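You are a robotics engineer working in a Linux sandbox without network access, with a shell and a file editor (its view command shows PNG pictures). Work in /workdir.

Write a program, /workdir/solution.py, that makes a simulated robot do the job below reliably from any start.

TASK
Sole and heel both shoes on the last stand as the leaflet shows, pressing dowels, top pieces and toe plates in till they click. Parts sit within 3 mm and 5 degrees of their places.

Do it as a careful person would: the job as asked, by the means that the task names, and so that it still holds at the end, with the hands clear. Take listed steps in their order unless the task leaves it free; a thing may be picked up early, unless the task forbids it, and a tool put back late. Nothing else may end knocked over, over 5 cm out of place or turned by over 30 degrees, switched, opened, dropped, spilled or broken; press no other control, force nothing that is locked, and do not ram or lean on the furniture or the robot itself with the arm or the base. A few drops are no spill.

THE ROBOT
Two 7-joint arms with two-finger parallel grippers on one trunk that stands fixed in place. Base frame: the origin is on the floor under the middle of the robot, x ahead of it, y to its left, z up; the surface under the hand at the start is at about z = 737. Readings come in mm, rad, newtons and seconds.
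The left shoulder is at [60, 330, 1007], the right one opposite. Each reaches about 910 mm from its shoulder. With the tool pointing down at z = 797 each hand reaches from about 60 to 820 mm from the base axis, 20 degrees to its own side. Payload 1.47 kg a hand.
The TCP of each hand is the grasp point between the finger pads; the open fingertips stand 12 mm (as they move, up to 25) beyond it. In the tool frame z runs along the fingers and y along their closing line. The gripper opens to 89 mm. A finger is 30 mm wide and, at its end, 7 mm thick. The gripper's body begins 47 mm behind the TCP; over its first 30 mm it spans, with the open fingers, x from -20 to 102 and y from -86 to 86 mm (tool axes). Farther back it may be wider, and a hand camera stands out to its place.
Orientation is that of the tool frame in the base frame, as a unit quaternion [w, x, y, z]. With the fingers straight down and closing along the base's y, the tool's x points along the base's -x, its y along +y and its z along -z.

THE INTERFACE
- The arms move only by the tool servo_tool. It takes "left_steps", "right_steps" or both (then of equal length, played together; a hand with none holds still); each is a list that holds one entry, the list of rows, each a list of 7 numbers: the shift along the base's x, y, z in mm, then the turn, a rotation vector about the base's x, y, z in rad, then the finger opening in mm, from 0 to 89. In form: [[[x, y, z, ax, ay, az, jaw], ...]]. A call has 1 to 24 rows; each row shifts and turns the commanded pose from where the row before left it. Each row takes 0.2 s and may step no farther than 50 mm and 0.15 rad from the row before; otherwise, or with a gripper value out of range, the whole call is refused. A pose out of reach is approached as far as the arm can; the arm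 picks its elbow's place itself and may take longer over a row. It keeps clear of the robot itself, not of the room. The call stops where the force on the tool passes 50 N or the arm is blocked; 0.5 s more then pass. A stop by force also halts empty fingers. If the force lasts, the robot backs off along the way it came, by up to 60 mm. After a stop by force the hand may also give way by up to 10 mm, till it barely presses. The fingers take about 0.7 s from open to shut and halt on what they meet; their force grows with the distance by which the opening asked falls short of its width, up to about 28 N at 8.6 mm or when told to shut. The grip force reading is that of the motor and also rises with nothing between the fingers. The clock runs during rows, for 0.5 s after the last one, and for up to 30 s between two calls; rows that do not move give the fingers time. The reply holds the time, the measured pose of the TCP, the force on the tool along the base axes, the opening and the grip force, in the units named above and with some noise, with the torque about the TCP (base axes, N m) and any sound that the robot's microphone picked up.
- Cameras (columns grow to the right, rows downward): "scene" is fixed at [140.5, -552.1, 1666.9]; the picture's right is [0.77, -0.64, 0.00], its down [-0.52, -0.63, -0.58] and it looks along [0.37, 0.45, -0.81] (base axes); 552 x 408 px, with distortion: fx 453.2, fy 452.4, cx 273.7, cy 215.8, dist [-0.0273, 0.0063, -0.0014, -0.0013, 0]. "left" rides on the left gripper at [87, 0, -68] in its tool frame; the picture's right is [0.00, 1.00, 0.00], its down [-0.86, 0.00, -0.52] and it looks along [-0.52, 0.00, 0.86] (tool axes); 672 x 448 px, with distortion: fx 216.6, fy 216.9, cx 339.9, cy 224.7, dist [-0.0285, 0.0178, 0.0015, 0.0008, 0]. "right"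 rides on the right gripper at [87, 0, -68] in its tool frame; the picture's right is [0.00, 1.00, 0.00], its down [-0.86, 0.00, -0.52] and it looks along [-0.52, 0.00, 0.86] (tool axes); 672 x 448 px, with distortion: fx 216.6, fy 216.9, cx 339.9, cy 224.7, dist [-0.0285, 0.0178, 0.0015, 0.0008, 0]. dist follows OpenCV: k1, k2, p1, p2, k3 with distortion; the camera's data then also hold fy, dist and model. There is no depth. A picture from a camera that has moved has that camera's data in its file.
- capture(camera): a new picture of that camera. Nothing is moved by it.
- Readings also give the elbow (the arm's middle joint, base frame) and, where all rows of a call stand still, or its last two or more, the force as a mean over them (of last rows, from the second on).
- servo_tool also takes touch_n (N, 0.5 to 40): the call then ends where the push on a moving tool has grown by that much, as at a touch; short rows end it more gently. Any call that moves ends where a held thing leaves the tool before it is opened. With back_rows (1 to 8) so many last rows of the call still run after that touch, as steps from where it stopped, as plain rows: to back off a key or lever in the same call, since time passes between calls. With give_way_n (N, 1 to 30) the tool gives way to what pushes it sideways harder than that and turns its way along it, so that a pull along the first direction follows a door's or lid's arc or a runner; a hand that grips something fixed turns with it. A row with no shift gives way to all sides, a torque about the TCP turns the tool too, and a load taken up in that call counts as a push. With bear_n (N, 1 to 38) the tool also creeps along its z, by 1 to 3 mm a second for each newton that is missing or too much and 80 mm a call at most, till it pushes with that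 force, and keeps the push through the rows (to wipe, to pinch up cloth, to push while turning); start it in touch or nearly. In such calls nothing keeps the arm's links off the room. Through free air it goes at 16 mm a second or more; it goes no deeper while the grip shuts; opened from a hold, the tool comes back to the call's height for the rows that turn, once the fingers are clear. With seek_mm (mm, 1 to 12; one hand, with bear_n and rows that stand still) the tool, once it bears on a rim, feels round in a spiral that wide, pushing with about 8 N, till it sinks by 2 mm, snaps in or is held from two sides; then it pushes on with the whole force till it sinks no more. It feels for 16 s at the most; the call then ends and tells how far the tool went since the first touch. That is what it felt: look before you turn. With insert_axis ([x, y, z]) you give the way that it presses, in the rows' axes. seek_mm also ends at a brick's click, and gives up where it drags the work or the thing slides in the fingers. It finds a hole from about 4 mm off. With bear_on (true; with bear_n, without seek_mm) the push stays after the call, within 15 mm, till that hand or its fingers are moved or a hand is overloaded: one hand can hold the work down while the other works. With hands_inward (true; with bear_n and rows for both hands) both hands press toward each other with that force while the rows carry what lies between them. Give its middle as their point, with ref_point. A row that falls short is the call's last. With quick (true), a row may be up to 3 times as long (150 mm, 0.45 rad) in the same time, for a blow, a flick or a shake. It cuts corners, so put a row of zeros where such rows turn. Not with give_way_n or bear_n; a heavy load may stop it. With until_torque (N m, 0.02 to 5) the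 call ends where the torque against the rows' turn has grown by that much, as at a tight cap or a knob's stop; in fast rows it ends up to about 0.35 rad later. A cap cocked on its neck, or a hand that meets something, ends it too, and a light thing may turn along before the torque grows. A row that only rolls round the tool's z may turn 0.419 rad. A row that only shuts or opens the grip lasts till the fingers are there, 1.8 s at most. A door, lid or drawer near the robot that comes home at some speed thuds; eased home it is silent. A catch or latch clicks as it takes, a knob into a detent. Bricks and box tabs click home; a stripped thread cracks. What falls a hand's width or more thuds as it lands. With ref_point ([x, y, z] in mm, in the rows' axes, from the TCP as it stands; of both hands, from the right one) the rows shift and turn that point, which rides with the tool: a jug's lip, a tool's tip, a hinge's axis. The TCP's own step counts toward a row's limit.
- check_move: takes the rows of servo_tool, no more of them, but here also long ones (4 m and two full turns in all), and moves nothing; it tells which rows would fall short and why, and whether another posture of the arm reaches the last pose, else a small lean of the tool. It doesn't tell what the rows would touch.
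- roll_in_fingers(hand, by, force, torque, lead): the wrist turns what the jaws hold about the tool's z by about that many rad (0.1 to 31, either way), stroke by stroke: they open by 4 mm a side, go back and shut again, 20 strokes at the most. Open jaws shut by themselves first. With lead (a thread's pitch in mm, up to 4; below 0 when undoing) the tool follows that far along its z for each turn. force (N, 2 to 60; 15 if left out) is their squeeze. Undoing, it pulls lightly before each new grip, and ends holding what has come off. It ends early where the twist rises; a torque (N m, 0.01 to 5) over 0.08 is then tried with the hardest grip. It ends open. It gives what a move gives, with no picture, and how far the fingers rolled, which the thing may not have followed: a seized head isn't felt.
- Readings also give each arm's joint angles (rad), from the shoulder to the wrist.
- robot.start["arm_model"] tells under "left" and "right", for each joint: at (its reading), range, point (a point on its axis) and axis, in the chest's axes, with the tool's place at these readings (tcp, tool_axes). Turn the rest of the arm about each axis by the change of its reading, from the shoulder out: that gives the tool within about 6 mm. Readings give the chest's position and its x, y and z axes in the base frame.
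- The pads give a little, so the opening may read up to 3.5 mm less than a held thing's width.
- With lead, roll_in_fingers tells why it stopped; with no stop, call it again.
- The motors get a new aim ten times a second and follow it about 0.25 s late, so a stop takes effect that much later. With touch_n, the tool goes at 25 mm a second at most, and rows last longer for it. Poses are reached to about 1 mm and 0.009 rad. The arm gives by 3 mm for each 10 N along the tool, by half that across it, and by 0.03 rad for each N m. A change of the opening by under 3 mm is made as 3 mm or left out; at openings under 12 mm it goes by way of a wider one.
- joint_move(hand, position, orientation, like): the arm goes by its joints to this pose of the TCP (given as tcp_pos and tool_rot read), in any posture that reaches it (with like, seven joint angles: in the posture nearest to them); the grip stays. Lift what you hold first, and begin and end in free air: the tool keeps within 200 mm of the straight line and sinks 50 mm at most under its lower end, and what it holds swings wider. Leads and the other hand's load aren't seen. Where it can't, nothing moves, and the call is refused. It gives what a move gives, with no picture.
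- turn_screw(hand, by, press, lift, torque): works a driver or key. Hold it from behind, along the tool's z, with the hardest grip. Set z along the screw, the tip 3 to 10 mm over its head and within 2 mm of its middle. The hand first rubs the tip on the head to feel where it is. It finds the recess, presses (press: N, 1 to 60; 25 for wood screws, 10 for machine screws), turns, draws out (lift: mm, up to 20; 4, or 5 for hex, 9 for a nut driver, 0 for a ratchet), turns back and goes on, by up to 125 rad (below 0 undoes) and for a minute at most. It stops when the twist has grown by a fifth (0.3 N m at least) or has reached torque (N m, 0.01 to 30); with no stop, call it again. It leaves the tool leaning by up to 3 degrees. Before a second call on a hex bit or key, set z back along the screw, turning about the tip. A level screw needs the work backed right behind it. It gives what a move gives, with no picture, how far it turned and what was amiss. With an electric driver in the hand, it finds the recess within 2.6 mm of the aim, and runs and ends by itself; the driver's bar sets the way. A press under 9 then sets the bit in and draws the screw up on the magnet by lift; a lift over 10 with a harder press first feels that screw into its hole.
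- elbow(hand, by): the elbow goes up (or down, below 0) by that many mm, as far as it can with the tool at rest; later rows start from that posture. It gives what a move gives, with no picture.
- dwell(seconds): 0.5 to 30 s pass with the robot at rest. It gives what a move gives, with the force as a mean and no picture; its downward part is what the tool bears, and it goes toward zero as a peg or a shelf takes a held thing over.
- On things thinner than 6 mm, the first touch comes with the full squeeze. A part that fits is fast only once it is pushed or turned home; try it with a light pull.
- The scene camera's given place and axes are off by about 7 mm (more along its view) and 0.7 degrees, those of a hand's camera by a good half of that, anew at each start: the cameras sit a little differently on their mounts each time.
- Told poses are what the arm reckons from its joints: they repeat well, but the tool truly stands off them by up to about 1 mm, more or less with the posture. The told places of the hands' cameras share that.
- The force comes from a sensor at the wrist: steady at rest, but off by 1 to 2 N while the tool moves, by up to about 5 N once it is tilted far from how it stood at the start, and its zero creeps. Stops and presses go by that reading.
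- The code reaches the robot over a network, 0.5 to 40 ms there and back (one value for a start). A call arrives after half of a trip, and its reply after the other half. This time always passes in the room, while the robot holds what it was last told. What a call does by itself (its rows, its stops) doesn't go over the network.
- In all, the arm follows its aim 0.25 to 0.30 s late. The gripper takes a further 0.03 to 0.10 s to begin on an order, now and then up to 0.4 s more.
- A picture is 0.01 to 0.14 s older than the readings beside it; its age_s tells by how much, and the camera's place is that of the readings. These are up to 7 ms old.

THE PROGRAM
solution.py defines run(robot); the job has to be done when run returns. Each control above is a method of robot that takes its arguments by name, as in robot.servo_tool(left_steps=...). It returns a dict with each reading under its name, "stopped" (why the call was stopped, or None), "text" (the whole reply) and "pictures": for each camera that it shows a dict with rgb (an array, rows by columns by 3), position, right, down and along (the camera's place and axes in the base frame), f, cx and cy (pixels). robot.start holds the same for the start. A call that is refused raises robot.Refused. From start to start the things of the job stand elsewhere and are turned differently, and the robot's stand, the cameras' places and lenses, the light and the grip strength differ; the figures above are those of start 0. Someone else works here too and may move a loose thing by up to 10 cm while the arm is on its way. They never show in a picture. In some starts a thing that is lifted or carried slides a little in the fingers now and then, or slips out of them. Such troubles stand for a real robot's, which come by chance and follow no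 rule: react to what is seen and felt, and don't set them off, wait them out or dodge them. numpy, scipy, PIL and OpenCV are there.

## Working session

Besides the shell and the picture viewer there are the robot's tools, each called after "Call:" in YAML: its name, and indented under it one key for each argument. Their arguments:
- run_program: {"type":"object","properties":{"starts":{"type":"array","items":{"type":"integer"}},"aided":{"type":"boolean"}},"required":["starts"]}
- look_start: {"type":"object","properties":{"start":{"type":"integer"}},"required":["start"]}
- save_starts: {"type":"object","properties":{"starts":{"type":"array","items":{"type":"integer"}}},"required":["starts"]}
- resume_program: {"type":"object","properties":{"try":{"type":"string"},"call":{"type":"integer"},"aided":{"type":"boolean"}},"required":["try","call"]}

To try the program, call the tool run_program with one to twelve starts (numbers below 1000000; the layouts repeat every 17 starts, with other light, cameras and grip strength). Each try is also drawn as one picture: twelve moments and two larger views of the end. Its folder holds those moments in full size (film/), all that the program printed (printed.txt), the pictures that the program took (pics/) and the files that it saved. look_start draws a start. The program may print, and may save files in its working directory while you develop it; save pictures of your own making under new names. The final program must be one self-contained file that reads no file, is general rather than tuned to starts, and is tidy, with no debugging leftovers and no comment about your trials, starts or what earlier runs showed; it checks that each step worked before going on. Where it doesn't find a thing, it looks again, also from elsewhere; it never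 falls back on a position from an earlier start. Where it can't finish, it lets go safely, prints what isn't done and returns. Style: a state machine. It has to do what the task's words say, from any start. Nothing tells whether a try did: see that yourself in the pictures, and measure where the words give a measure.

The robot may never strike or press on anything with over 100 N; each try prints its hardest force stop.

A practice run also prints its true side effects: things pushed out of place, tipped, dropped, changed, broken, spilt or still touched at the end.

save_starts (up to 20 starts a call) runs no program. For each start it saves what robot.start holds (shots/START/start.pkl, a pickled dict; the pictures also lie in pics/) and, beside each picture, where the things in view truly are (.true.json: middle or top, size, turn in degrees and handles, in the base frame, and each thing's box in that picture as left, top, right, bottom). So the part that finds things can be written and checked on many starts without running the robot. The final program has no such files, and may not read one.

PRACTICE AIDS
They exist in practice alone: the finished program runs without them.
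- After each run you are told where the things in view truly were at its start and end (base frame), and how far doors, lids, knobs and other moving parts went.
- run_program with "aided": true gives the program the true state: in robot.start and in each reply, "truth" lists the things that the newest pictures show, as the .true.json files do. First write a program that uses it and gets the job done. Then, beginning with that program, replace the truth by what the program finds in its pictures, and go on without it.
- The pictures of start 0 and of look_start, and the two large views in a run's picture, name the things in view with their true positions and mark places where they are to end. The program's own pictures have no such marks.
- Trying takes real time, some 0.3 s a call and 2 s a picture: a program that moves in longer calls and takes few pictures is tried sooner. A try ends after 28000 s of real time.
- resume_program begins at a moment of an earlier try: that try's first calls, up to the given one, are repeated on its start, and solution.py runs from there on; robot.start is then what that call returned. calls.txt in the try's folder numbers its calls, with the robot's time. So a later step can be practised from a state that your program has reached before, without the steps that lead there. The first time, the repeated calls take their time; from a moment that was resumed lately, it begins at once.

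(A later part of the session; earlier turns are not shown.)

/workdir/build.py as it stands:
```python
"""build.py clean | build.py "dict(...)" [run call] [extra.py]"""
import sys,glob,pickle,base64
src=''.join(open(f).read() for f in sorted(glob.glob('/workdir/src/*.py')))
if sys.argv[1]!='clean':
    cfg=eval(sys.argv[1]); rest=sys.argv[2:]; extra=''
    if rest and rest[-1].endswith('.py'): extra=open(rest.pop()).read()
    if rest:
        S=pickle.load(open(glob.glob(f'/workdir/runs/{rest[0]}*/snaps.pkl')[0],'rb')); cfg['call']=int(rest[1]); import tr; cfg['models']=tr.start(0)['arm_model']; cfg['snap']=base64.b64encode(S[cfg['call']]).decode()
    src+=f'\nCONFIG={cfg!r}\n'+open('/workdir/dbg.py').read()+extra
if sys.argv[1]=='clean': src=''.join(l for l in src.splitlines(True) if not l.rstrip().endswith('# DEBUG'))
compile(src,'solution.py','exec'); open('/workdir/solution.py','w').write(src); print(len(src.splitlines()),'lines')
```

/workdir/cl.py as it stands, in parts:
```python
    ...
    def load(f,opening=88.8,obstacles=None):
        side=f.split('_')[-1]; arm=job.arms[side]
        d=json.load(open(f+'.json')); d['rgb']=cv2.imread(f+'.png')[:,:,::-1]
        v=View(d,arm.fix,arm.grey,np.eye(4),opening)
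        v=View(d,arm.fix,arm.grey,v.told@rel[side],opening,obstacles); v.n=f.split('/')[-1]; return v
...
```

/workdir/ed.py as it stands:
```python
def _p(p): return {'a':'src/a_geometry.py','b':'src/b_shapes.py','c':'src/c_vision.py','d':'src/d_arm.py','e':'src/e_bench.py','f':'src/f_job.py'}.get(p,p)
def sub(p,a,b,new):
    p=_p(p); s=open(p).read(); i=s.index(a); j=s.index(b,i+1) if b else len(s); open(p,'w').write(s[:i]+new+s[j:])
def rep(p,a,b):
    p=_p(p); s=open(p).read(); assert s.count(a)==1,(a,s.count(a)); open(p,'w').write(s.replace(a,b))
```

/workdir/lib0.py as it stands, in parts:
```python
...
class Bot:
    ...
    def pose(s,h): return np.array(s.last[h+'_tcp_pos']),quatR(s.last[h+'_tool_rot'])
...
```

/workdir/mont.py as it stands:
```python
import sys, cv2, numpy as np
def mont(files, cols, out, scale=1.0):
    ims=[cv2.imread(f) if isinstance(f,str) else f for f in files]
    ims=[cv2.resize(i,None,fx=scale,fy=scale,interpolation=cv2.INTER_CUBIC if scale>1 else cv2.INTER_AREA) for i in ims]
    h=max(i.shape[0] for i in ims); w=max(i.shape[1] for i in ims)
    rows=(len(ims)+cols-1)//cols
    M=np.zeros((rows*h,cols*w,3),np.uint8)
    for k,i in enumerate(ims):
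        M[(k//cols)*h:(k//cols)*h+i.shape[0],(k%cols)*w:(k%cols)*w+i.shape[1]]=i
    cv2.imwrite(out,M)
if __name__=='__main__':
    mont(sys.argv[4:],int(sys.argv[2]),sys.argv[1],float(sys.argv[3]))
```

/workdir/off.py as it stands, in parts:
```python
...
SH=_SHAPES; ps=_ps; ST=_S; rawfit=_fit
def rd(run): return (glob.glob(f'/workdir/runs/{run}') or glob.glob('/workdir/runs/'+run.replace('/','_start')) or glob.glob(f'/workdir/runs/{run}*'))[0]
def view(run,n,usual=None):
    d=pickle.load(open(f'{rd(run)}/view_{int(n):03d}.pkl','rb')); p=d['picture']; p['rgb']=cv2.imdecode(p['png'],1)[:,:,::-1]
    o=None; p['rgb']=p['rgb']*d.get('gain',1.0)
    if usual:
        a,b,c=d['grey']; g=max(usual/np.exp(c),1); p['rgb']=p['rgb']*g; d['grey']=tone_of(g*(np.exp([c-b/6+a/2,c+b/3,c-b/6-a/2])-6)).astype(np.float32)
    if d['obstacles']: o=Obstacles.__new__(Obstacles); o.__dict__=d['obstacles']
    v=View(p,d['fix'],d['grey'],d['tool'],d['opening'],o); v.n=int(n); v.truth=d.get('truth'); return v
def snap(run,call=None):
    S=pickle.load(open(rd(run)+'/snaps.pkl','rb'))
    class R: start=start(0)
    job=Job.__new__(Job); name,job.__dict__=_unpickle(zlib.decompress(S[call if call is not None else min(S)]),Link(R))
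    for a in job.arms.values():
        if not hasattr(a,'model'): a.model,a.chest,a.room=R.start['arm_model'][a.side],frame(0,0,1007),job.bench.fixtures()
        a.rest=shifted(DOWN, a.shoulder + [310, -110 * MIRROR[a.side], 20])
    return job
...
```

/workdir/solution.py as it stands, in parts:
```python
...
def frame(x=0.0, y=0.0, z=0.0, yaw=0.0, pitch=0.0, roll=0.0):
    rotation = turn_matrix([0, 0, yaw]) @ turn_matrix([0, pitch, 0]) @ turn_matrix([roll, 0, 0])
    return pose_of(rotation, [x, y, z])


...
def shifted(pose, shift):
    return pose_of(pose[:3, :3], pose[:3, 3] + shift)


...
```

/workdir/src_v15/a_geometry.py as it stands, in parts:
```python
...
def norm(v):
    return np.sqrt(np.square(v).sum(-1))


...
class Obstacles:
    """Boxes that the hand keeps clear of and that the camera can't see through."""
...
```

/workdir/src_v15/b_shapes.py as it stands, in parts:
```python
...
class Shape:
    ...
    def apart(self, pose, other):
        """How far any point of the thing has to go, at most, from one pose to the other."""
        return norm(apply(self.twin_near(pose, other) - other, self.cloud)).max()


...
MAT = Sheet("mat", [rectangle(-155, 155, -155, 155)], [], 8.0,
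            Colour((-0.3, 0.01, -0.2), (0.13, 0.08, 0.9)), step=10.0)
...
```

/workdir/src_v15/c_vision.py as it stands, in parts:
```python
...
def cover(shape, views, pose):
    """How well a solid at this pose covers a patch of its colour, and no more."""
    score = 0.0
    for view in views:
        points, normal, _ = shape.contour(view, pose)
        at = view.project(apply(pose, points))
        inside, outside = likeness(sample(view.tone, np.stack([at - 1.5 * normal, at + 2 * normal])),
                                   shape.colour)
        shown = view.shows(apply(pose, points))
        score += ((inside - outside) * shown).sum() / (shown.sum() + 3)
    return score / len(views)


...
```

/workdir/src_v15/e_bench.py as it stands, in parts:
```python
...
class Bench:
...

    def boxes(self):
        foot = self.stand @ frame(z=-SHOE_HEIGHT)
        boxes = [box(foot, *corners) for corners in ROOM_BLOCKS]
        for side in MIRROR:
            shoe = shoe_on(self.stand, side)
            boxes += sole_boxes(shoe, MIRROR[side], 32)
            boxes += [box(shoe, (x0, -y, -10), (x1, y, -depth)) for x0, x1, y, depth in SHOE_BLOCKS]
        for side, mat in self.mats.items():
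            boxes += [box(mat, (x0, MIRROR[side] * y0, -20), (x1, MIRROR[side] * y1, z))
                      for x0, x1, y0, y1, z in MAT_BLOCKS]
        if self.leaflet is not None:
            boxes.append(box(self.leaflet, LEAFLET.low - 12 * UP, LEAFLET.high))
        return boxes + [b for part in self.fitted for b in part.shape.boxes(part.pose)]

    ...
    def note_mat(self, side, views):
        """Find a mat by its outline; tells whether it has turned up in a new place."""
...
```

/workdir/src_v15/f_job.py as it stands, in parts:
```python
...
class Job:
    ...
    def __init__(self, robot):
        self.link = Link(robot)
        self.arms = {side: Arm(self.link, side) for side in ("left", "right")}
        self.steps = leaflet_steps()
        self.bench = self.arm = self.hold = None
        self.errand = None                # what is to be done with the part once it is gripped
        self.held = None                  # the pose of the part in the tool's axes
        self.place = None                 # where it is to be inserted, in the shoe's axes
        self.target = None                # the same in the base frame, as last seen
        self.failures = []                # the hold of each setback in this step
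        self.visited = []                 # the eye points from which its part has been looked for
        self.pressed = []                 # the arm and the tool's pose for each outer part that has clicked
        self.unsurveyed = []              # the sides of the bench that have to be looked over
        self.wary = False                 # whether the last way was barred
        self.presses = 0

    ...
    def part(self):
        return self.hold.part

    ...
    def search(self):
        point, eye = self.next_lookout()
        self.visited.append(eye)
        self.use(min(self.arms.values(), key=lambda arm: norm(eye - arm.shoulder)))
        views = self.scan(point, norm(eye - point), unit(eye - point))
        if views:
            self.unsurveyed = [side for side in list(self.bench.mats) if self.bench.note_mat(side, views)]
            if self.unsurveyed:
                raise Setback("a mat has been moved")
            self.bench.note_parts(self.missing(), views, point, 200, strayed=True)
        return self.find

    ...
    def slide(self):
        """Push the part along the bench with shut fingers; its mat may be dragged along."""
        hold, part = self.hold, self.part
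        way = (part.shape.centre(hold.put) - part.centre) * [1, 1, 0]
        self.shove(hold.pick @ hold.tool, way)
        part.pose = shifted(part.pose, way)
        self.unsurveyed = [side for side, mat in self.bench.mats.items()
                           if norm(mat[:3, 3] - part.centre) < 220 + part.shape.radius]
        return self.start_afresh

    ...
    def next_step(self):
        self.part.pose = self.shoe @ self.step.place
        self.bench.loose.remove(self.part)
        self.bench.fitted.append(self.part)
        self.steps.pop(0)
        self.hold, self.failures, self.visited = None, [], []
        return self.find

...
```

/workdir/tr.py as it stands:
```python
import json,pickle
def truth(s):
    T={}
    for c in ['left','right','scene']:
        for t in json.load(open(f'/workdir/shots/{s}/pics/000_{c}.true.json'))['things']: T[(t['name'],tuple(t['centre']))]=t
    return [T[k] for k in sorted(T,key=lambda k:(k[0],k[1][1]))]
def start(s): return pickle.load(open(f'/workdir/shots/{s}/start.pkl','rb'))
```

```bash
cd /workdir && cat > e16.py <<'EOF'
from ed import *
rep('e','''    def boxes(self):
        foot =''','''    def mats_near(self, point, margin):
        return [side for side, mat in self.mats.items() if norm(mat[:3, 3] - point) < MAT.radius + margin]

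    def boxes(self, with_mats=True):
        foot =''')
rep('e','''        for side, mat in self.mats.items():
            boxes +=''','''        for side, mat in self.mats.items() if with_mats else []:
            boxes +=''')
rep('e','''        for view in views:
            view.obstacles = None
        top =''','''        for view in views:
            view.obstacles = Obstacles(self.boxes(with_mats=False))
        top =''')
rep('f','''        self.unsurveyed = [side for side, mat in self.bench.mats.items()
                           if norm(mat[:3, 3] - part.centre) < 220 + part.shape.radius]
''','''        self.unsurveyed = self.bench.mats_near(part.centre, part.shape.radius)
''')
rep('f','''            self.unsurveyed = [side for side in list(self.bench.mats) if self.bench.note_mat(side, views)]
            if self.unsurveyed:
''','''            self.unsurveyed = [side for side in self.bench.mats_near(point, 40)
                               if side not in self.moved_mats and self.bench.note_mat(side, views)]
            if self.unsurveyed:
                self.moved_mats += self.unsurveyed
''')
rep('f','''        self.wary = False                 #''','''        self.moved_mats = []              # the sides whose mats have turned up elsewhere in this step
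        self.wary = False                 #''')
rep('f','''        self.hold, self.failures, self.visited = None, [], []
''','''        self.hold, self.failures, self.visited, self.moved_mats = None, [], [], []
''')
EOF
python3 e16.py && cat > t_mat2.py <<'EOF'
from off import *
import off; fit=off.fit=rawfit
say(MAT.radius)
from multiprocessing import Pool
def one(run):
    out=[]
    F=pickle.load(open(rd(run)+'/fits.pkl','rb'))
    S=pickle.load(open(rd(run)+'/snaps.pkl','rb')); job=snap(run,max(S)); b=job.bench
    b.fitted=[]
    pairs=list(dict.fromkeys(tuple(ns) for k,ns,p in F if SH[k] is MAT))
    true=dict(b.mats)
    for i,ns in enumerate(pairs):
        try: views=[view(run,n) for n in ns]
        except Exception as e: continue
        for side in true:
            eye=views[0].pose[:3,3]/2+views[1].pose[:3,3]/2
            if norm((eye-true[side][:3,3])[:2])>300: continue
            b.mats=dict(true)
            if i<2: del b.mats[side]
            r=b.note_mat(side,views)
            out.append(f"{side[0]}{ns[0]}:{'S' if i<2 else ''}{int(r)}/{MAT.apart(b.mats[side],true[side]) if side in b.mats else -1:.1f}")
    return run+' '+' '.join(out)
runs=sorted(r.split('/')[-1] for r in glob.glob('runs/074_*')+glob.glob('runs/071_*')+glob.glob('runs/069_*'))
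with Pool(4) as p:
    for l in p.imap(one,runs): say(l)
EOF
time python3 t_mat2.py
```

```text
215.73363205582962
069_start101 l7:S1/0.0 r13:S1/0.0
069_start111 l7:S1/0.0 r13:S1/0.0 r83:0/0.0
069_start112 l7:S1/0.0 r13:S1/0.0 r15:0/0.0 l97:0/0.0
069_start113 l7:S1/0.0 r13:S1/0.0 r69:0/0.0 r73:0/0.0 r77:0/0.0
069_start114 l7:S1/0.7 r13:S1/0.0 l89:0/0.0
069_start115 l7:S1/0.5 r13:S1/0.0
069_start116 l7:S1/0.3 r13:S0/0.0 r85:0/0.0 r87:0/0.0 l96:0/0.0
069_start117 l7:S1/0.0 r13:S1/0.0 l45:0/0.0 r69:0/0.0
069_start118 l7:S1/0.1 r13:S1/0.0 l89:0/0.0
069_start119 l7:S1/0.8 r13:S1/0.0 r15:0/0.0 r85:0/0.0
069_start120 l7:S1/0.0 r13:S1/0.0 l42:0/0.0 r87:0/0.0 r89:0/0.0 l91:0/0.0 r93:0/0.0 l95:0/0.0 r97:0/0.0
069_start121 l7:S1/0.1 r13:S1/0.0 l15:0/0.0
071_start125 l7:S1/0.0 r13:S1/0.0 r15:0/0.0 r89:0/0.0
071_start134 l7:S1/0.3 r13:S1/0.0 l57:0/0.0 l61:0/0.0
071_start135 l7:S1/0.0 r13:S1/0.0 l45:0/0.0
071_start136 l7:S1/0.0 r13:S1/0.0 r15:0/0.0
071_start137 l7:S1/0.3 r13:S1/0.0 r31:0/0.0 l92:0/0.0 l94:0/0.0 l96:0/0.0 l98:0/0.0 r100:0/0.0 l104:0/0.0 l118:0/0.0 r120:0/0.0 l122:0/0.0 r124:0/0.0 l126:0/0.0 r128:0/0.0 l130:0/0.0 r132:0/0.0 l134:0/0.0 r136:0/0.0 l142:0/0.0 r142:0/0.0 l144:0/0.0 r146:0/0.0 l148:0/0.0 r150:0/0.0 l152:0/0.0 r154:0/0.0 l156:0/0.0 r158:0/0.0 l160:0/0.0 r162:0/0.0 l164:0/0.0 r166:0/0.0 l172:0/0.0 r172:0/0.0 l174:0/0.0 r176:0/0.0
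071_start138 l7:S1/0.6 r13:S1/0.0 l15:0/0.0 l23:0/0.0
071_start139 l7:S1/0.0 r13:S1/0.0 r85:0/0.0
071_start140 l7:S1/0.5 r13:S1/0.0 l21:0/0.0 l25:0/0.0 l29:0/0.0
071_start141 l7:S1/0.4 r13:S1/0.0 l45:0/0.0 r57:0/0.0 l68:0/0.0 l72:0/0.0 l75:0/0.0
071_start142 l7:S1/0.4 r13:S1/0.0 r86:0/0.0
071_start143 l7:S1/0.8 r13:S1/0.0 r15:0/0.0 r33:0/0.0 l35:0/0.0 r37:0/0.0 l39:0/0.0 l41:0/0.0 l43:0/0.0 r45:0/0.0 l47:0/0.0 r49:0/0.0 l51:0/0.0 r53:0/0.0 l59:0/0.0 r59:0/0.0 l61:0/0.0 r63:0/0.0 r65:0/0.0 r95:0/0.0 l97:0/0.0 r99:0/0.0 l101:0/0.0 r103:0/0.0 l105:0/0.0 r107:0/0.0 l109:0/0.0 r111:0/0.0 l113:0/0.0 r115:0/0.0 r126:0/0.0 r128:0/0.0 l130:0/0.0 r132:0/0.0 l134:0/0.0 r136:0/0.0 l138:0/0.0 r140:0/0.0 l142:0/0.0 r144:0/0.0 l146:0/0.0 r148:0/0.0
071_start144 l7:S1/0.2 r13:S1/0.0 l89:0/0.0
074_start143 l7:S1/0.0 r13:S1/0.0
074_start145 l7:S1/0.1 r13:S1/0.0
074_start146 l7:S1/0.7 r13:S1/0.0 l96:0/0.0
074_start147 l7:S1/0.7 r13:S1/0.0 l62:0/0.0 l95:0/0.0 l99:0/0.0
074_start148 l7:S1/0.0 r13:S1/0.0 l42:0/0.0 l45:0/0.0 l50:0/0.0 l96:0/0.0
074_start149 l7:S1/0.0 r13:S1/0.0 r15:0/0.0 r33:0/0.0 r63:0/0.0
074_start150 l7:S1/0.0 r13:S0/0.0 l61:0/0.0 l96:0/0.0
074_start151 l7:S1/0.1 r13:S1/0.0 r31:0/0.0
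074_start152 l7:S1/0.3 r13:S1/0.0 l21:0/0.0 r69:0/0.0 l91:0/0.0 l100:0/0.0
074_start153 l7:S1/1.8 r13:S1/0.0 l94:0/0.0 l98:0/0.0 l103:0/0.0
074_start154 l7:S1/0.4 r13:S1/0.0 l90:0/0.0 l92:0/0.0 r96:0/0.0 l110:0/0.0 l117:0/0.0
074_start155 l7:S1/0.0 r13:S1/0.0 l90:0/0.0 l97:0/0.0 l102:0/0.0 l107:0/0.0
real	0m18.780s
user	0m34.305s
sys	0m0.706s
```

```bash
cd /workdir && cat > t_mat3.py <<'EOF'
from off import *
import off; fit=off.fit=rawfit
from multiprocessing import Pool
def one(run):
    out=[]; rng=np.random.default_rng(1)
    F=pickle.load(open(rd(run)+'/fits.pkl','rb'))
    S=pickle.load(open(rd(run)+'/snaps.pkl','rb')); job=snap(run,max(S)); b=job.bench
    b.fitted=[]
    pairs=list(dict.fromkeys(tuple(ns) for k,ns,p in F if SH[k] is MAT))
    true=dict(b.mats)
    for i,ns in enumerate(pairs[2:8]):
        try: views=[view(run,n) for n in ns]
        except Exception as e: continue
        for side in true:
            eye=views[0].pose[:3,3]/2+views[1].pose[:3,3]/2
            if norm((eye-true[side][:3,3])[:2])>170: continue
            b.mats=dict(true); a=rng.uniform(0,6.3); b.mats[side]=shifted(true[side],70*np.array([np.cos(a),np.sin(a),0]))@frame(yaw=rng.uniform(-10,10))
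            r=b.note_mat(side,views)
            out.append(f"{side[0]}{ns[0]}:{int(r)}/{MAT.apart(b.mats[side],true[side]):.0f}")
    return ' '.join(out)
runs=sorted(r.split('/')[-1] for r in glob.glob('runs/074_*')+glob.glob('runs/071_*')+glob.glob('runs/069_*'))
with Pool(4) as p: say(' | '.join(l for l in p.imap(one,runs) if l))
EOF
python3 t_mat3.py; rm -rf src_v16; cp -r src src_v16; python3 build.py clean && python3 unused.py; cp solution.py clean_v16.py; diff clean_v15.py solution.py; awk 'length>120' solution.py | wc -l
```

```text
r15:1/1 | r69:1/1 r73:1/0 r77:1/1 | l45:1/1 r69:1/3 | r15:1/1 | r87:1/2 r89:1/1 l91:1/0 r93:1/0 | l15:1/2 | r15:1/1 | l57:1/1 l61:1/2 | r15:1/1 | r31:1/0 l92:1/1 l94:1/0 l96:1/0 | l15:1/2 l23:1/2 | l21:1/2 l25:1/2 l29:1/2 | r57:1/1 l68:1/1 l72:1/1 l75:1/2 | r15:1/1 r33:1/1 l35:0/76 r37:0/77 l41:1/1 | l62:1/1 | r15:1/1 r33:1/1 r63:1/1 | l61:1/2 | r31:1/0 | l21:1/1 r69:1/1 | l90:1/1 l92:1/1
2328 lines
1238c1238,1241
<     def boxes(self):
---
>     def mats_near(self, point, margin):
>         return [side for side, mat in self.mats.items() if norm(mat[:3, 3] - point) < MAT.radius + margin]
> 
>     def boxes(self, with_mats=True):
1245c1248
<         for side, mat in self.mats.items():
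---
>         for side, mat in self.mats.items() if with_mats else []:
1360c1363
<             view.obstacles = None
---
>             view.obstacles = Obstacles(self.boxes(with_mats=False))
1719a1723
>         self.moved_mats = []              # the sides whose mats have turned up elsewhere in this step
2020c2024,2025
<             self.unsurveyed = [side for side in list(self.bench.mats) if self.bench.note_mat(side, views)]
---
>             self.unsurveyed = [side for side in self.bench.mats_near(point, 40)
>                                if side not in self.moved_mats and self.bench.note_mat(side, views)]
2021a2027
>                 self.moved_mats += self.unsurveyed
2104,2105c2110
<         self.unsurveyed = [side for side, mat in self.bench.mats.items()
<                            if norm(mat[:3, 3] - part.centre) < 220 + part.shape.radius]
---
>         self.unsurveyed = self.bench.mats_near(part.centre, part.shape.radius)
2271c2276
<         self.hold, self.failures, self.visited = None, [], []
---
>         self.hold, self.failures, self.visited, self.moved_mats = None, [], [], []
0
```

Call:
run_program:
  starts: [164,168,169,170,171,172,173,174,175,176,177,178]

```text
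start 164: the program ran to its end; ended at 1231 s after 582 calls; force stops 0; side effects: none; picture: runs/076_start164/film.png
truly, at the start (base frame, mm): steel shank middle [347.0, -461.0, 758.0], turned -2.0 degrees; cork filler middle [416.0, -400.0, 758.0], turned -2.0 degrees; leather sole middle [419.0, -213.0, 767.0], turned -2.0 degrees; dark heel lift middle [315.0, -310.0, 760.0], turned -2.0 degrees; pale heel lift middle [515.0, -316.0, 760.0], turned -2.0 degrees; dark heel lift middle [415.0, -313.0, 760.0], turned -2.0 degrees; steel shank middle [537.0, 383.0, 758.0], turned -11.0 degrees; cork filler middle [591.0, 309.0, 758.0], turned -11.0 degrees; leather sole middle [553.0, 126.0, 767.0], turned -11.0 degrees; dark heel lift middle [473.0, 243.0, 760.0], turned -11.0 degrees; pale heel lift middle [669.0, 205.0, 760.0], turned -11.0 degrees; dark heel lift middle [571.0, 224.0, 760.0], turned -11.0 degrees; heel dowel middle [439.0, -462.0, 768.0], turned -2.0 degrees; heel dowel middle [484.0, -463.0, 768.0], turned -2.0 degrees; rubber top piece middle [312.0, -398.0, 761.0], turned -2.0 degrees; toe plate middle [580.0, -249.0, 747.0], turned 140.0 degrees
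truly, at the end (base frame, mm): leather sole middle [439.0, -93.0, 873.0], turned -3.0 degrees; dark heel lift middle [352.0, -87.0, 883.0], turned -4.0 degrees; pale heel lift middle [352.0, -88.0, 877.0], turned -4.0 degrees; dark heel lift middle [352.0, -88.0, 871.0], turned -3.0 degrees; leather sole middle [446.0, 27.0, 873.0], turned -3.0 degrees; dark heel lift middle [358.0, 32.0, 883.0], turned -3.0 degrees; pale heel lift middle [358.0, 32.0, 877.0], turned -3.0 degrees; dark heel lift middle [358.0, 32.0, 871.0], turned -3.0 degrees; rubber top piece middle [351.0, -88.0, 890.0], turned -4.0 degrees; toe plate middle [547.0, -104.0, 879.0], turned -3.0 degrees; rubber top piece middle [358.0, 32.0, 890.0], turned -4.0 degrees; toe plate middle [555.0, 24.0, 879.0], turned -3.0 degrees; parts board middle [416.0, -321.0, 755.0], turned -92.0 degrees; wax tin middle [272.0, -639.0, 752.0], turned -93.0 degrees; cream jar middle [307.0, -722.0, 763.0], turned -93.0 degrees; leaflet middle [711.0, -384.0, 871.0], turned -95.0 degrees
Setback: stopped in row 9 (right hand): the held thing left the tool; the commanded pose is now the measured one
Setback: the toe plate sits askew

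start 168: the program ran to its end; ended at 1120 s after 567 calls; force stops 1, the hardest at 58 N; side effects: none; picture: runs/076_start168/film.png
truly, at the start (base frame, mm): steel shank middle [401.0, -321.0, 769.0], turned 0.0 degrees; cork filler middle [469.0, -258.0, 769.0], turned 0.0 degrees; leather sole middle [468.0, -71.0, 777.0], turned 0.0 degrees; dark heel lift middle [366.0, -170.0, 770.0], turned 0.0 degrees; pale heel lift middle [566.0, -172.0, 770.0], turned 0.0 degrees; dark heel lift middle [466.0, -171.0, 770.0], turned 0.0 degrees; steel shank middle [458.0, 524.0, 769.0], turned 0.0 degrees; cork filler middle [526.0, 461.0, 769.0], turned 0.0 degrees; leather sole middle [525.0, 274.0, 777.0], turned 0.0 degrees; dark heel lift middle [423.0, 374.0, 770.0], turned 0.0 degrees; pale heel lift middle [623.0, 375.0, 770.0], turned 0.0 degrees; dark heel lift middle [523.0, 374.0, 770.0], turned 0.0 degrees; heel dowel middle [494.0, -319.0, 778.0], turned 0.0 degrees; heel dowel middle [539.0, -320.0, 778.0], turned 0.0 degrees; rubber top piece middle [366.0, -258.0, 771.0], turned 0.0 degrees; toe plate middle [286.0, -101.0, 757.0], turned -155.0 degrees
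truly, at the end (base frame, mm): leather sole middle [478.0, 35.0, 883.0], turned 0.0 degrees; dark heel lift middle [390.0, 36.0, 893.0], turned 0.0 degrees; pale heel lift middle [390.0, 36.0, 887.0], turned 0.0 degrees; dark heel lift middle [390.0, 36.0, 881.0], turned 0.0 degrees; leather sole middle [479.0, 155.0, 883.0], turned 0.0 degrees; dark heel lift middle [391.0, 156.0, 893.0], turned -1.0 degrees; pale heel lift middle [391.0, 156.0, 887.0], turned -1.0 degrees; dark heel lift middle [391.0, 156.0, 881.0], turned 0.0 degrees; rubber top piece middle [389.0, 36.0, 901.0], turned 0.0 degrees; toe plate middle [586.0, 30.0, 889.0], turned -1.0 degrees; rubber top piece middle [390.0, 156.0, 901.0], turned -1.0 degrees; toe plate middle [587.0, 158.0, 889.0], turned 0.0 degrees; wax tin middle [338.0, -519.0, 762.0], turned -90.0 degrees; cream jar middle [378.0, -599.0, 773.0], turned -90.0 degrees; parts board middle [524.0, 382.0, 765.0], turned -90.0 degrees; dauber middle [327.0, -654.0, 788.0], turned -90.0 degrees

start 169: the program ran to its end; ended at 1112 s after 553 calls; force stops 2, the hardest at 58 N; side effects: none; picture: runs/076_start169/film.png
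truly, at the start (base frame, mm): steel shank middle [377.0, -506.0, 754.0], turned -1.0 degrees; cork filler middle [446.0, -445.0, 754.0], turned -1.0 degrees; leather sole middle [448.0, -258.0, 762.0], turned -1.0 degrees; dark heel lift middle [345.0, -356.0, 755.0], turned -1.0 degrees; pale heel lift middle [545.0, -361.0, 755.0], turned -1.0 degrees; dark heel lift middle [445.0, -358.0, 755.0], turned -1.0 degrees; steel shank middle [484.0, 384.0, 754.0], turned -12.0 degrees; cork filler middle [537.0, 309.0, 754.0], turned -12.0 degrees; leather sole middle [628.0, -34.0, 740.0], turned -16.0 degrees; dark heel lift middle [419.0, 245.0, 755.0], turned -12.0 degrees; pale heel lift middle [615.0, 205.0, 755.0], turned -12.0 degrees; dark heel lift middle [517.0, 225.0, 755.0], turned -12.0 degrees; heel dowel middle [470.0, -507.0, 763.0], turned -1.0 degrees; heel dowel middle [515.0, -508.0, 763.0], turned -1.0 degrees; rubber top piece middle [343.0, -444.0, 756.0], turned -1.0 degrees; toe plate middle [329.0, -582.0, 742.0], turned -113.0 degrees
truly, at the end (base frame, mm): leather sole middle [448.0, -142.0, 868.0], turned -1.0 degrees; dark heel lift middle [359.0, -141.0, 878.0], turned 0.0 degrees; pale heel lift middle [360.0, -141.0, 872.0], turned -1.0 degrees; dark heel lift middle [360.0, -141.0, 866.0], turned -1.0 degrees; leather sole middle [449.0, -23.0, 868.0], turned -1.0 degrees; dark heel lift middle [361.0, -22.0, 878.0], turned -2.0 degrees; pale heel lift middle [361.0, -22.0, 872.0], turned -1.0 degrees; dark heel lift middle [361.0, -22.0, 866.0], turned -1.0 degrees; rubber top piece middle [359.0, -141.0, 886.0], turned 0.0 degrees; toe plate middle [556.0, -148.0, 874.0], turned 0.0 degrees; rubber top piece middle [361.0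, -21.0, 886.0], turned 0.0 degrees; toe plate middle [557.0, -20.0, 874.0], turned -1.0 degrees; parts board middle [446.0, -366.0, 751.0], turned -91.0 degrees; parts board middle [519.0, 232.0, 751.0], turned -102.0 degrees; wax tin middle [306.0, -696.0, 748.0], turned -91.0 degrees; leaflet middle [721.0, -409.0, 867.0], turned -91.0 degrees

start 170: the program ran to its end; ended at 1081 s after 525 calls; force stops 1, the hardest at 59 N; side effects: none; picture: runs/076_start170/film.png
truly, at the start (base frame, mm): steel shank middle [380.0, -386.0, 756.0], turned -3.0 degrees; cork filler middle [451.0, -327.0, 756.0], turned -3.0 degrees; leather sole middle [459.0, -140.0, 764.0], turned -3.0 degrees; dark heel lift middle [353.0, -235.0, 757.0], turned -3.0 degrees; pale heel lift middle [552.0, -246.0, 757.0], turned -3.0 degrees; dark heel lift middle [452.0, -240.0, 757.0], turned -3.0 degrees; steel shank middle [492.0, 453.0, 756.0], turned -5.0 degrees; cork filler middle [553.0, 384.0, 756.0], turned -5.0 degrees; leather sole middle [708.0, 157.0, 756.0], turned 176.0 degrees; dark heel lift middle [442.0, 307.0, 757.0], turned -5.0 degrees; pale heel lift middle [641.0, 289.0, 757.0], turned -5.0 degrees; dark heel lift middle [542.0, 298.0, 757.0], turned -5.0 degrees; heel dowel middle [472.0, -390.0, 765.0], turned -3.0 degrees; heel dowel middle [517.0, -392.0, 765.0], turned -3.0 degrees; rubber top piece middle [347.0, -322.0, 758.0], turned -3.0 degrees; toe plate middle [605.0, -420.0, 741.0], turned -34.0 degrees
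truly, at the end (base frame, mm): leather sole middle [495.0, -26.0, 870.0], turned -4.0 degrees; dark heel lift middle [407.0, -20.0, 880.0], turned -3.0 degrees; pale heel lift middle [407.0, -20.0, 874.0], turned -3.0 degrees; dark heel lift middle [407.0, -20.0, 868.0], turned -4.0 degrees; leather sole middle [503.0, 94.0, 870.0], turned -4.0 degrees; dark heel lift middle [416.0, 100.0, 880.0], turned -4.0 degrees; pale heel lift middle [416.0, 100.0, 874.0], turned -4.0 degrees; dark heel lift middle [416.0, 100.0, 868.0], turned -4.0 degrees; rubber top piece middle [407.0, -20.0, 888.0], turned -3.0 degrees; toe plate middle [603.0, -37.0, 876.0], turned -4.0 degrees; rubber top piece middle [415.0, 100.0, 888.0], turned -4.0 degrees; toe plate middle [612.0, 90.0, 876.0], turned -4.0 degrees; wax tin middle [322.0, -570.0, 749.0], turned -94.0 degrees; cream jar middle [356.0, -653.0, 760.0], turned -94.0 degrees; parts board middle [453.0, -248.0, 752.0], turned -93.0 degrees; parts board middle [544.0, 306.0, 752.0], turned -95.0 degrees

start 171: the program ran to its end; ended at 1333 s after 674 calls; force stops 3, the hardest at 79 N; side effects: none; picture: runs/076_start171/film.png
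truly, at the start (base frame, mm): steel shank middle [350.0, -426.0, 769.0], turned 2.0 degrees; cork filler middle [415.0, -361.0, 769.0], turned 2.0 degrees; leather sole middle [407.0, -174.0, 777.0], turned 2.0 degrees; dark heel lift middle [309.0, -278.0, 770.0], turned 2.0 degrees; pale heel lift middle [509.0, -271.0, 770.0], turned 2.0 degrees; dark heel lift middle [409.0, -275.0, 770.0], turned 2.0 degrees; steel shank middle [395.0, 409.0, 769.0], turned 4.0 degrees; cork filler middle [466.0, 351.0, 769.0], turned 4.0 degrees; leather sole middle [673.0, 62.0, 754.0], turned 52.0 degrees; dark heel lift middle [369.0, 257.0, 770.0], turned 4.0 degrees; pale heel lift middle [568.0, 271.0, 770.0], turned 4.0 degrees; dark heel lift middle [469.0, 264.0, 770.0], turned 4.0 degrees; heel dowel middle [442.0, -422.0, 778.0], turned 2.0 degrees; heel dowel middle [487.0, -420.0, 778.0], turned 2.0 degrees; rubber top piece middle [312.0, -366.0, 771.0], turned 2.0 degrees; toe plate middle [366.0, -516.0, 757.0], turned -152.0 degrees
truly, at the end (base frame, mm): leather sole middle [427.0, -73.0, 883.0], turned 3.0 degrees; dark heel lift middle [339.0, -77.0, 893.0], turned 4.0 degrees; pale heel lift middle [339.0, -77.0, 887.0], turned 4.0 degrees; dark heel lift middle [339.0, -78.0, 881.0], turned 4.0 degrees; leather sole middle [421.0, 46.0, 883.0], turned 3.0 degrees; dark heel lift middle [333.0, 42.0, 893.0], turned 3.0 degrees; pale heel lift middle [333.0, 42.0, 887.0], turned 3.0 degrees; dark heel lift middle [333.0, 42.0, 881.0], turned 3.0 degrees; rubber top piece middle [339.0, -78.0, 901.0], turned 3.0 degrees; toe plate middle [535.0, -72.0, 889.0], turned 4.0 degrees; rubber top piece middle [333.0, 42.0, 901.0], turned 3.0 degrees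; toe plate middle [529.0, 56.0, 889.0], turned 4.0 degrees; parts board middle [410.0, -281.0, 765.0], turned -88.0 degrees; wax tin middle [320.0, -634.0, 762.0], turned -87.0 degrees; parts board middle [469.0, 272.0, 765.0], turned -86.0 degrees; cream jar middle [364.0, -712.0, 773.0], turned -87.0 degrees
Setback: the grip has missed
Setback: the top piece does not go home
Setback: the top piece is not where it was
Setback: the fingers do not get round the part

start 172: the program ran to its end; ended at 1093 s after 541 calls; force stops 0; side effects: none; picture: runs/076_start172/film.png
truly, at the start (base frame, mm): steel shank middle [447.0, -523.0, 756.0], turned 8.0 degrees; cork filler middle [505.0, -451.0, 757.0], turned 8.0 degrees; leather sole middle [477.0, -266.0, 765.0], turned 8.0 degrees; dark heel lift middle [390.0, -379.0, 758.0], turned 8.0 degrees; pale heel lift middle [588.0, -351.0, 758.0], turned 8.0 degrees; dark heel lift middle [489.0, -365.0, 758.0], turned 8.0 degrees; steel shank middle [416.0, 408.0, 756.0], turned 10.0 degrees; cork filler middle [493.0, 358.0, 757.0], turned 10.0 degrees; leather sole middle [524.0, 174.0, 765.0], turned 10.0 degrees; dark heel lift middle [406.0, 254.0, 758.0], turned 10.0 degrees; pale heel lift middle [603.0, 289.0, 758.0], turned 10.0 degrees; dark heel lift middle [505.0, 272.0, 758.0], turned 10.0 degrees; heel dowel middle [538.0, -508.0, 766.0], turned 8.0 degrees; heel dowel middle [583.0, -502.0, 766.0], turned 8.0 degrees; rubber top piece middle [403.0, -466.0, 759.0], turned 8.0 degrees; toe plate middle [633.0, -524.0, 742.0], turned -65.0 degrees
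truly, at the end (base frame, mm): leather sole middle [501.0, -103.0, 871.0], turned 2.0 degrees; dark heel lift middle [414.0, -106.0, 881.0], turned 2.0 degrees; pale heel lift middle [414.0, -106.0, 875.0], turned 2.0 degrees; dark heel lift middle [414.0, -106.0, 869.0], turned 2.0 degrees; leather sole middle [498.0, 16.0, 871.0], turned 1.0 degrees; dark heel lift middle [410.0, 14.0, 881.0], turned 2.0 degrees; pale heel lift middle [410.0, 14.0, 875.0], turned 2.0 degrees; dark heel lift middle [410.0, 14.0, 869.0], turned 2.0 degrees; rubber top piece middle [413.0, -106.0, 888.0], turned 2.0 degrees; toe plate middle [610.0, -105.0, 877.0], turned 2.0 degrees; rubber top piece middle [410.0, 14.0, 888.0], turned 1.0 degrees; toe plate middle [606.0, 23.0, 877.0], turned 1.0 degrees; parts board middle [492.0, -373.0, 753.0], turned -82.0 degrees; parts board middle [505.0, 280.0, 753.0], turned -80.0 degrees; wax tin middle [382.0, -662.0, 750.0], turned -88.0 degrees; cream jar middle [424.0, -741.0, 761.0], turned -88.0 degrees

start 173: the program ran to its end; ended at 1105 s after 545 calls; force stops 1, the hardest at 54 N; side effects: none; picture: runs/076_start173/film.png
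truly, at the start (base frame, mm): steel shank middle [497.0, -411.0, 768.0], turned 8.0 degrees; cork filler middle [555.0, -340.0, 768.0], turned 8.0 degrees; leather sole middle [527.0, -155.0, 776.0], turned 8.0 degrees; dark heel lift middle [441.0, -268.0, 769.0], turned 8.0 degrees; pale heel lift middle [639.0, -240.0, 769.0], turned 8.0 degrees; dark heel lift middle [540.0, -254.0, 769.0], turned 8.0 degrees; steel shank middle [419.0, 462.0, 768.0], turned 20.0 degrees; cork filler middle [504.0, 426.0, 768.0], turned 20.0 degrees; leather sole middle [567.0, 250.0, 776.0], turned 20.0 degrees; dark heel lift middle [437.0, 309.0, 769.0], turned 20.0 degrees; pale heel lift middle [625.0, 378.0, 769.0], turned 20.0 degrees; dark heel lift middle [531.0, 343.0, 769.0], turned 20.0 degrees; heel dowel middle [589.0, -397.0, 777.0], turned 8.0 degrees; heel dowel middle [633.0, -390.0, 777.0], turned 8.0 degrees; rubber top piece middle [453.0, -355.0, 771.0], turned 8.0 degrees; toe plate middle [444.0, -495.0, 756.0], turned 111.0 degrees
truly, at the end (base frame, mm): leather sole middle [511.0, -35.0, 882.0], turned 7.0 degrees; dark heel lift middle [424.0, -45.0, 892.0], turned 7.0 degrees; pale heel lift middle [424.0, -45.0, 886.0], turned 7.0 degrees; dark heel lift middle [423.0, -45.0, 880.0], turned 7.0 degrees; leather sole middle [497.0, 84.0, 882.0], turned 7.0 degrees; dark heel lift middle [410.0, 74.0, 880.0], turned 7.0 degrees; pale heel lift middle [410.0, 74.0, 886.0], turned 7.0 degrees; dark heel lift middle [410.0, 74.0, 892.0], turned 7.0 degrees; rubber top piece middle [423.0, -45.0, 900.0], turned 7.0 degrees; toe plate middle [619.0, -26.0, 888.0], turned 7.0 degrees; rubber top piece middle [409.0, 74.0, 900.0], turned 7.0 degrees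; toe plate middle [604.0, 101.0, 888.0], turned 6.0 degrees; wax tin middle [441.0, -602.0, 762.0], turned -83.0 degrees; parts board middle [529.0, 351.0, 765.0], turned -70.0 degrees; cream jar middle [490.0, -677.0, 772.0], turned -83.0 degrees; parts board middle [542.0, -262.0, 765.0], turned -82.0 degrees

start 174: the program ran to its end; ended at 1082 s after 541 calls; force stops 0; side effects: none; picture: runs/076_start174/film.png
truly, at the start (base frame, mm): steel shank middle [409.0, -442.0, 767.0], turned -7.0 degrees; cork filler middle [484.0, -387.0, 767.0], turned -7.0 degrees; leather sole middle [503.0, -201.0, 776.0], turned -7.0 degrees; dark heel lift middle [391.0, -289.0, 769.0], turned -7.0 degrees; pale heel lift middle [590.0, -312.0, 769.0], turned -7.0 degrees; dark heel lift middle [490.0, -301.0, 769.0], turned -7.0 degrees; steel shank middle [511.0, 400.0, 767.0], turned -18.0 degrees; cork filler middle [556.0, 320.0, 767.0], turned -18.0 degrees; leather sole middle [497.0, 142.0, 776.0], turned -18.0 degrees; dark heel lift middle [431.0, 268.0, 769.0], turned -18.0 degrees; pale heel lift middle [621.0, 208.0, 769.0], turned -18.0 degrees; dark heel lift middle [526.0, 238.0, 769.0], turned -18.0 degrees; heel dowel middle [501.0, -451.0, 777.0], turned -7.0 degrees; heel dowel middle [546.0, -456.0, 777.0], turned -7.0 degrees; rubber top piece middle [381.0, -376.0, 770.0], turned -7.0 degrees; toe plate middle [423.0, -528.0, 756.0], turned -116.0 degrees
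truly, at the end (base frame, mm): leather sole middle [506.0, -85.0, 882.0], turned 2.0 degrees; dark heel lift middle [418.0, -87.0, 892.0], turned 2.0 degrees; pale heel lift middle [419.0, -87.0, 886.0], turned 2.0 degrees; dark heel lift middle [418.0, -87.0, 880.0], turned 2.0 degrees; leather sole middle [503.0, 34.0, 882.0], turned 1.0 degrees; dark heel lift middle [415.0, 32.0, 892.0], turned 2.0 degrees; pale heel lift middle [415.0, 33.0, 886.0], turned 1.0 degrees; dark heel lift middle [414.0, 32.0, 880.0], turned 1.0 degrees; rubber top piece middle [418.0, -88.0, 899.0], turned 2.0 degrees; toe plate middle [614.0, -86.0, 888.0], turned 2.0 degrees; rubber top piece middle [415.0, 32.0, 899.0], turned 1.0 degrees; toe plate middle [611.0, 42.0, 888.0], turned 2.0 degrees; parts board middle [491.0, -309.0, 764.0], turned -97.0 degrees; wax tin middle [386.0, -644.0, 761.0], turned -88.0 degrees; parts board middle [530.0, 245.0, 764.0], turned -108.0 degrees; cream jar middle [428.0, -723.0, 772.0], turned -88.0 degrees

start 175: the program ran to its end; ended at 1102 s after 542 calls; force stops 0; side effects: none; picture: runs/076_start175/film.png
truly, at the start (base frame, mm): steel shank middle [484.0, -445.0, 764.0], turned 5.0 degrees; cork filler middle [545.0, -377.0, 764.0], turned 5.0 degrees; leather sole middle [527.0, -190.0, 772.0], turned 5.0 degrees; dark heel lift middle [435.0, -299.0, 765.0], turned 5.0 degrees; pale heel lift middle [634.0, -281.0, 765.0], turned 5.0 degrees; dark heel lift middle [534.0, -290.0, 765.0], turned 5.0 degrees; steel shank middle [564.0, 448.0, 764.0], turned -10.0 degrees; cork filler middle [619.0, 374.0, 764.0], turned -10.0 degrees; leather sole middle [749.0, 155.0, 765.0], turned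 -179.0 degrees; dark heel lift middle [502.0, 307.0, 765.0], turned -10.0 degrees; pale heel lift middle [699.0, 271.0, 765.0], turned -10.0 degrees; dark heel lift middle [600.0, 289.0, 765.0], turned -10.0 degrees; heel dowel middle [576.0, -435.0, 773.0], turned 5.0 degrees; heel dowel middle [621.0, -431.0, 773.0], turned 5.0 degrees; rubber top piece middle [442.0, -387.0, 767.0], turned 5.0 degrees; toe plate middle [543.0, -504.0, 752.0], turned 148.0 degrees
truly, at the end (base frame, mm): leather sole middle [557.0, -79.0, 878.0], turned 0.0 degrees; dark heel lift middle [469.0, -79.0, 888.0], turned 0.0 degrees; pale heel lift middle [469.0, -79.0, 882.0], turned 0.0 degrees; dark heel lift middle [469.0, -79.0, 876.0], turned -1.0 degrees; leather sole middle [557.0, 41.0, 878.0], turned 0.0 degrees; dark heel lift middle [470.0, 42.0, 888.0], turned 0.0 degrees; pale heel lift middle [470.0, 41.0, 882.0], turned 0.0 degrees; dark heel lift middle [470.0, 41.0, 876.0], turned 0.0 degrees; rubber top piece middle [469.0, -79.0, 896.0], turned 1.0 degrees; toe plate middle [665.0, -84.0, 885.0], turned 0.0 degrees; rubber top piece middle [469.0, 41.0, 896.0], turned 0.0 degrees; toe plate middle [666.0, 44.0, 885.0], turned 0.0 degrees; wax tin middle [419.0, -634.0, 758.0], turned -90.0 degrees; parts board middle [536.0, -298.0, 761.0], turned -85.0 degrees; cream jar middle [459.0, -714.0, 768.0], turned -90.0 degrees; parts board middle [603.0, 297.0, 761.0], turned -100.0 degrees

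start 176: the program ran to its end; ended at 1249 s after 593 calls; force stops 0; side effects: none; picture: runs/076_start176/film.png
truly, at the start (base frame, mm): steel shank middle [598.0, -314.0, 758.0], turned 1.0 degrees; cork filler middle [664.0, -249.0, 758.0], turned 1.0 degrees; leather sole middle [657.0, -62.0, 766.0], turned 1.0 degrees; dark heel lift middle [558.0, -165.0, 759.0], turned 1.0 degrees; pale heel lift middle [758.0, -160.0, 759.0], turned 1.0 degrees; dark heel lift middle [658.0, -162.0, 759.0], turned 1.0 degrees; steel shank middle [531.0, 532.0, 758.0], turned 9.0 degrees; cork filler middle [608.0, 481.0, 758.0], turned 9.0 degrees; leather sole middle [636.0, 296.0, 766.0], turned 9.0 degrees; dark heel lift middle [520.0, 379.0, 759.0], turned 9.0 degrees; pale heel lift middle [717.0, 411.0, 759.0], turned 9.0 degrees; dark heel lift middle [619.0, 395.0, 759.0], turned 9.0 degrees; heel dowel middle [690.0, -310.0, 767.0], turned 1.0 degrees; heel dowel middle [735.0, -309.0, 767.0], turned 1.0 degrees; rubber top piece middle [560.0, -253.0, 761.0], turned 1.0 degrees; toe plate middle [818.0, 100.0, 746.0], turned 81.0 degrees
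truly, at the end (base frame, mm): leather sole middle [652.0, 56.0, 872.0], turned 6.0 degrees; dark heel lift middle [564.0, 47.0, 870.0], turned 6.0 degrees; pale heel lift middle [564.0, 48.0, 876.0], turned 6.0 degrees; dark heel lift middle [564.0, 47.0, 882.0], turned 6.0 degrees; leather sole middle [640.0, 175.0, 872.0], turned 5.0 degrees; dark heel lift middle [552.0, 167.0, 870.0], turned 6.0 degrees; pale heel lift middle [553.0, 167.0, 876.0], turned 5.0 degrees; dark heel lift middle [553.0, 167.0, 882.0], turned 5.0 degrees; rubber top piece middle [564.0, 47.0, 890.0], turned 6.0 degrees; toe plate middle [760.0, 62.0, 879.0], turned 5.0 degrees; rubber top piece middle [552.0, 167.0, 890.0], turned 5.0 degrees; toe plate middle [748.0, 189.0, 879.0], turned 5.0 degrees; wax tin middle [569.0, -510.0, 752.0], turned -85.0 degrees; parts board middle [619.0, 403.0, 755.0], turned -81.0 degrees; dauber middle [572.0, -645.0, 777.0], turned -85.0 degrees; cream jar middle [617.0, -586.0, 762.0], turned -85.0 degrees
Setback: the hand has met something
Setback: the hand has met something

start 177: the program ran to its end; ended at 1106 s after 549 calls; force stops 1, the hardest at 50 N; side effects: none; picture: runs/076_start177/film.png
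truly, at the start (base frame, mm): steel shank middle [382.0, -426.0, 765.0], turned 0.0 degrees; cork filler middle [449.0, -363.0, 765.0], turned 0.0 degrees; leather sole middle [446.0, -176.0, 773.0], turned 0.0 degrees; dark heel lift middle [346.0, -276.0, 766.0], turned 0.0 degrees; pale heel lift middle [546.0, -275.0, 766.0], turned 0.0 degrees; dark heel lift middle [446.0, -276.0, 766.0], turned 0.0 degrees; steel shank middle [454.0, 428.0, 765.0], turned -4.0 degrees; cork filler middle [517.0, 361.0, 765.0], turned -4.0 degrees; leather sole middle [502.0, 174.0, 773.0], turned -4.0 degrees; dark heel lift middle [408.0, 281.0, 766.0], turned -4.0 degrees; pale heel lift middle [607.0, 268.0, 766.0], turned -4.0 degrees; dark heel lift middle [508.0, 274.0, 766.0], turned -4.0 degrees; heel dowel middle [475.0, -424.0, 774.0], turned 0.0 degrees; heel dowel middle [520.0, -423.0, 774.0], turned 0.0 degrees; rubber top piece middle [346.0, -364.0, 767.0], turned 0.0 degrees; toe plate middle [608.0, -221.0, 753.0], turned 23.0 degrees
truly, at the end (base frame, mm): leather sole middle [461.0, -47.0, 879.0], turned 3.0 degrees; dark heel lift middle [373.0, -51.0, 889.0], turned 3.0 degrees; pale heel lift middle [373.0, -51.0, 883.0], turned 3.0 degrees; dark heel lift middle [373.0, -51.0, 877.0], turned 3.0 degrees; leather sole middle [455.0, 72.0, 879.0], turned 3.0 degrees; dark heel lift middle [367.0, 69.0, 889.0], turned 2.0 degrees; pale heel lift middle [367.0, 69.0, 883.0], turned 2.0 degrees; dark heel lift middle [367.0, 69.0, 877.0], turned 3.0 degrees; rubber top piece middle [373.0, -51.0, 897.0], turned 3.0 degrees; toe plate middle [569.0, -46.0, 885.0], turned 3.0 degrees; rubber top piece middle [367.0, 69.0, 897.0], turned 2.0 degrees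; toe plate middle [563.0, 82.0, 885.0], turned 2.0 degrees; wax tin middle [352.0, -608.0, 759.0], turned -87.0 degrees; parts board middle [447.0, -284.0, 762.0], turned -90.0 degrees; parts board middle [509.0, 282.0, 762.0], turned -94.0 degrees; cream jar middle [396.0, -686.0, 769.0], turned -87.0 degrees

start 178: the program ran to its end; ended at 1308 s after 616 calls; force stops 0; side effects: none; picture: runs/076_start178/film.png
truly, at the start (base frame, mm): steel shank middle [563.0, -386.0, 769.0], turned -2.0 degrees; cork filler middle [633.0, -326.0, 769.0], turned -2.0 degrees; leather sole middle [637.0, -139.0, 777.0], turned -2.0 degrees; dark heel lift middle [533.0, -235.0, 770.0], turned -2.0 degrees; pale heel lift middle [732.0, -242.0, 770.0], turned -2.0 degrees; dark heel lift middle [632.0, -239.0, 770.0], turned -2.0 degrees; steel shank middle [473.0, 486.0, 769.0], turned 15.0 degrees; cork filler middle [555.0, 443.0, 769.0], turned 15.0 degrees; leather sole middle [792.0, 203.0, 755.0], turned 77.0 degrees; dark heel lift middle [478.0, 332.0, 770.0], turned 15.0 degrees; pale heel lift middle [671.0, 384.0, 770.0], turned 15.0 degrees; dark heel lift middle [574.0, 358.0, 770.0], turned 15.0 degrees; heel dowel middle [656.0, -388.0, 778.0], turned -2.0 degrees; heel dowel middle [701.0, -389.0, 778.0], turned -2.0 degrees; rubber top piece middle [529.0, -323.0, 772.0], turned -2.0 degrees; toe plate middle [769.0, -348.0, 766.0], turned -140.0 degrees
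truly, at the end (base frame, mm): leather sole middle [613.0, 19.0, 883.0], turned 6.0 degrees; dark heel lift middle [525.0, 10.0, 881.0], turned 6.0 degrees; pale heel lift middle [526.0, 10.0, 887.0], turned 6.0 degrees; dark heel lift middle [525.0, 10.0, 893.0], turned 7.0 degrees; leather sole middle [602.0, 137.0, 883.0], turned 5.0 degrees; dark heel lift middle [514.0, 129.0, 881.0], turned 5.0 degrees; pale heel lift middle [514.0, 130.0, 887.0], turned 5.0 degrees; dark heel lift middle [514.0, 130.0, 893.0], turned 5.0 degrees; rubber top piece middle [525.0, 10.0, 901.0], turned 6.0 degrees; toe plate middle [721.0, 25.0, 890.0], turned 7.0 degrees; rubber top piece middle [514.0, 129.0, 901.0], turned 5.0 degrees; toe plate middle [709.0, 152.0, 890.0], turned 6.0 degrees; wax tin middle [531.0, -547.0, 763.0], turned -85.0 degrees; parts board middle [573.0, 366.0, 766.0], turned -75.0 degrees; dauber middle [534.0, -682.0, 788.0], turned -85.0 degrees; parts board middle [633.0, -247.0, 766.0], turned -92.0 degrees
Setback: stopped in row 11 (right hand): the held thing left the tool; the commanded pose is now the measured one
Setback: the toe plate is not where it was
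```

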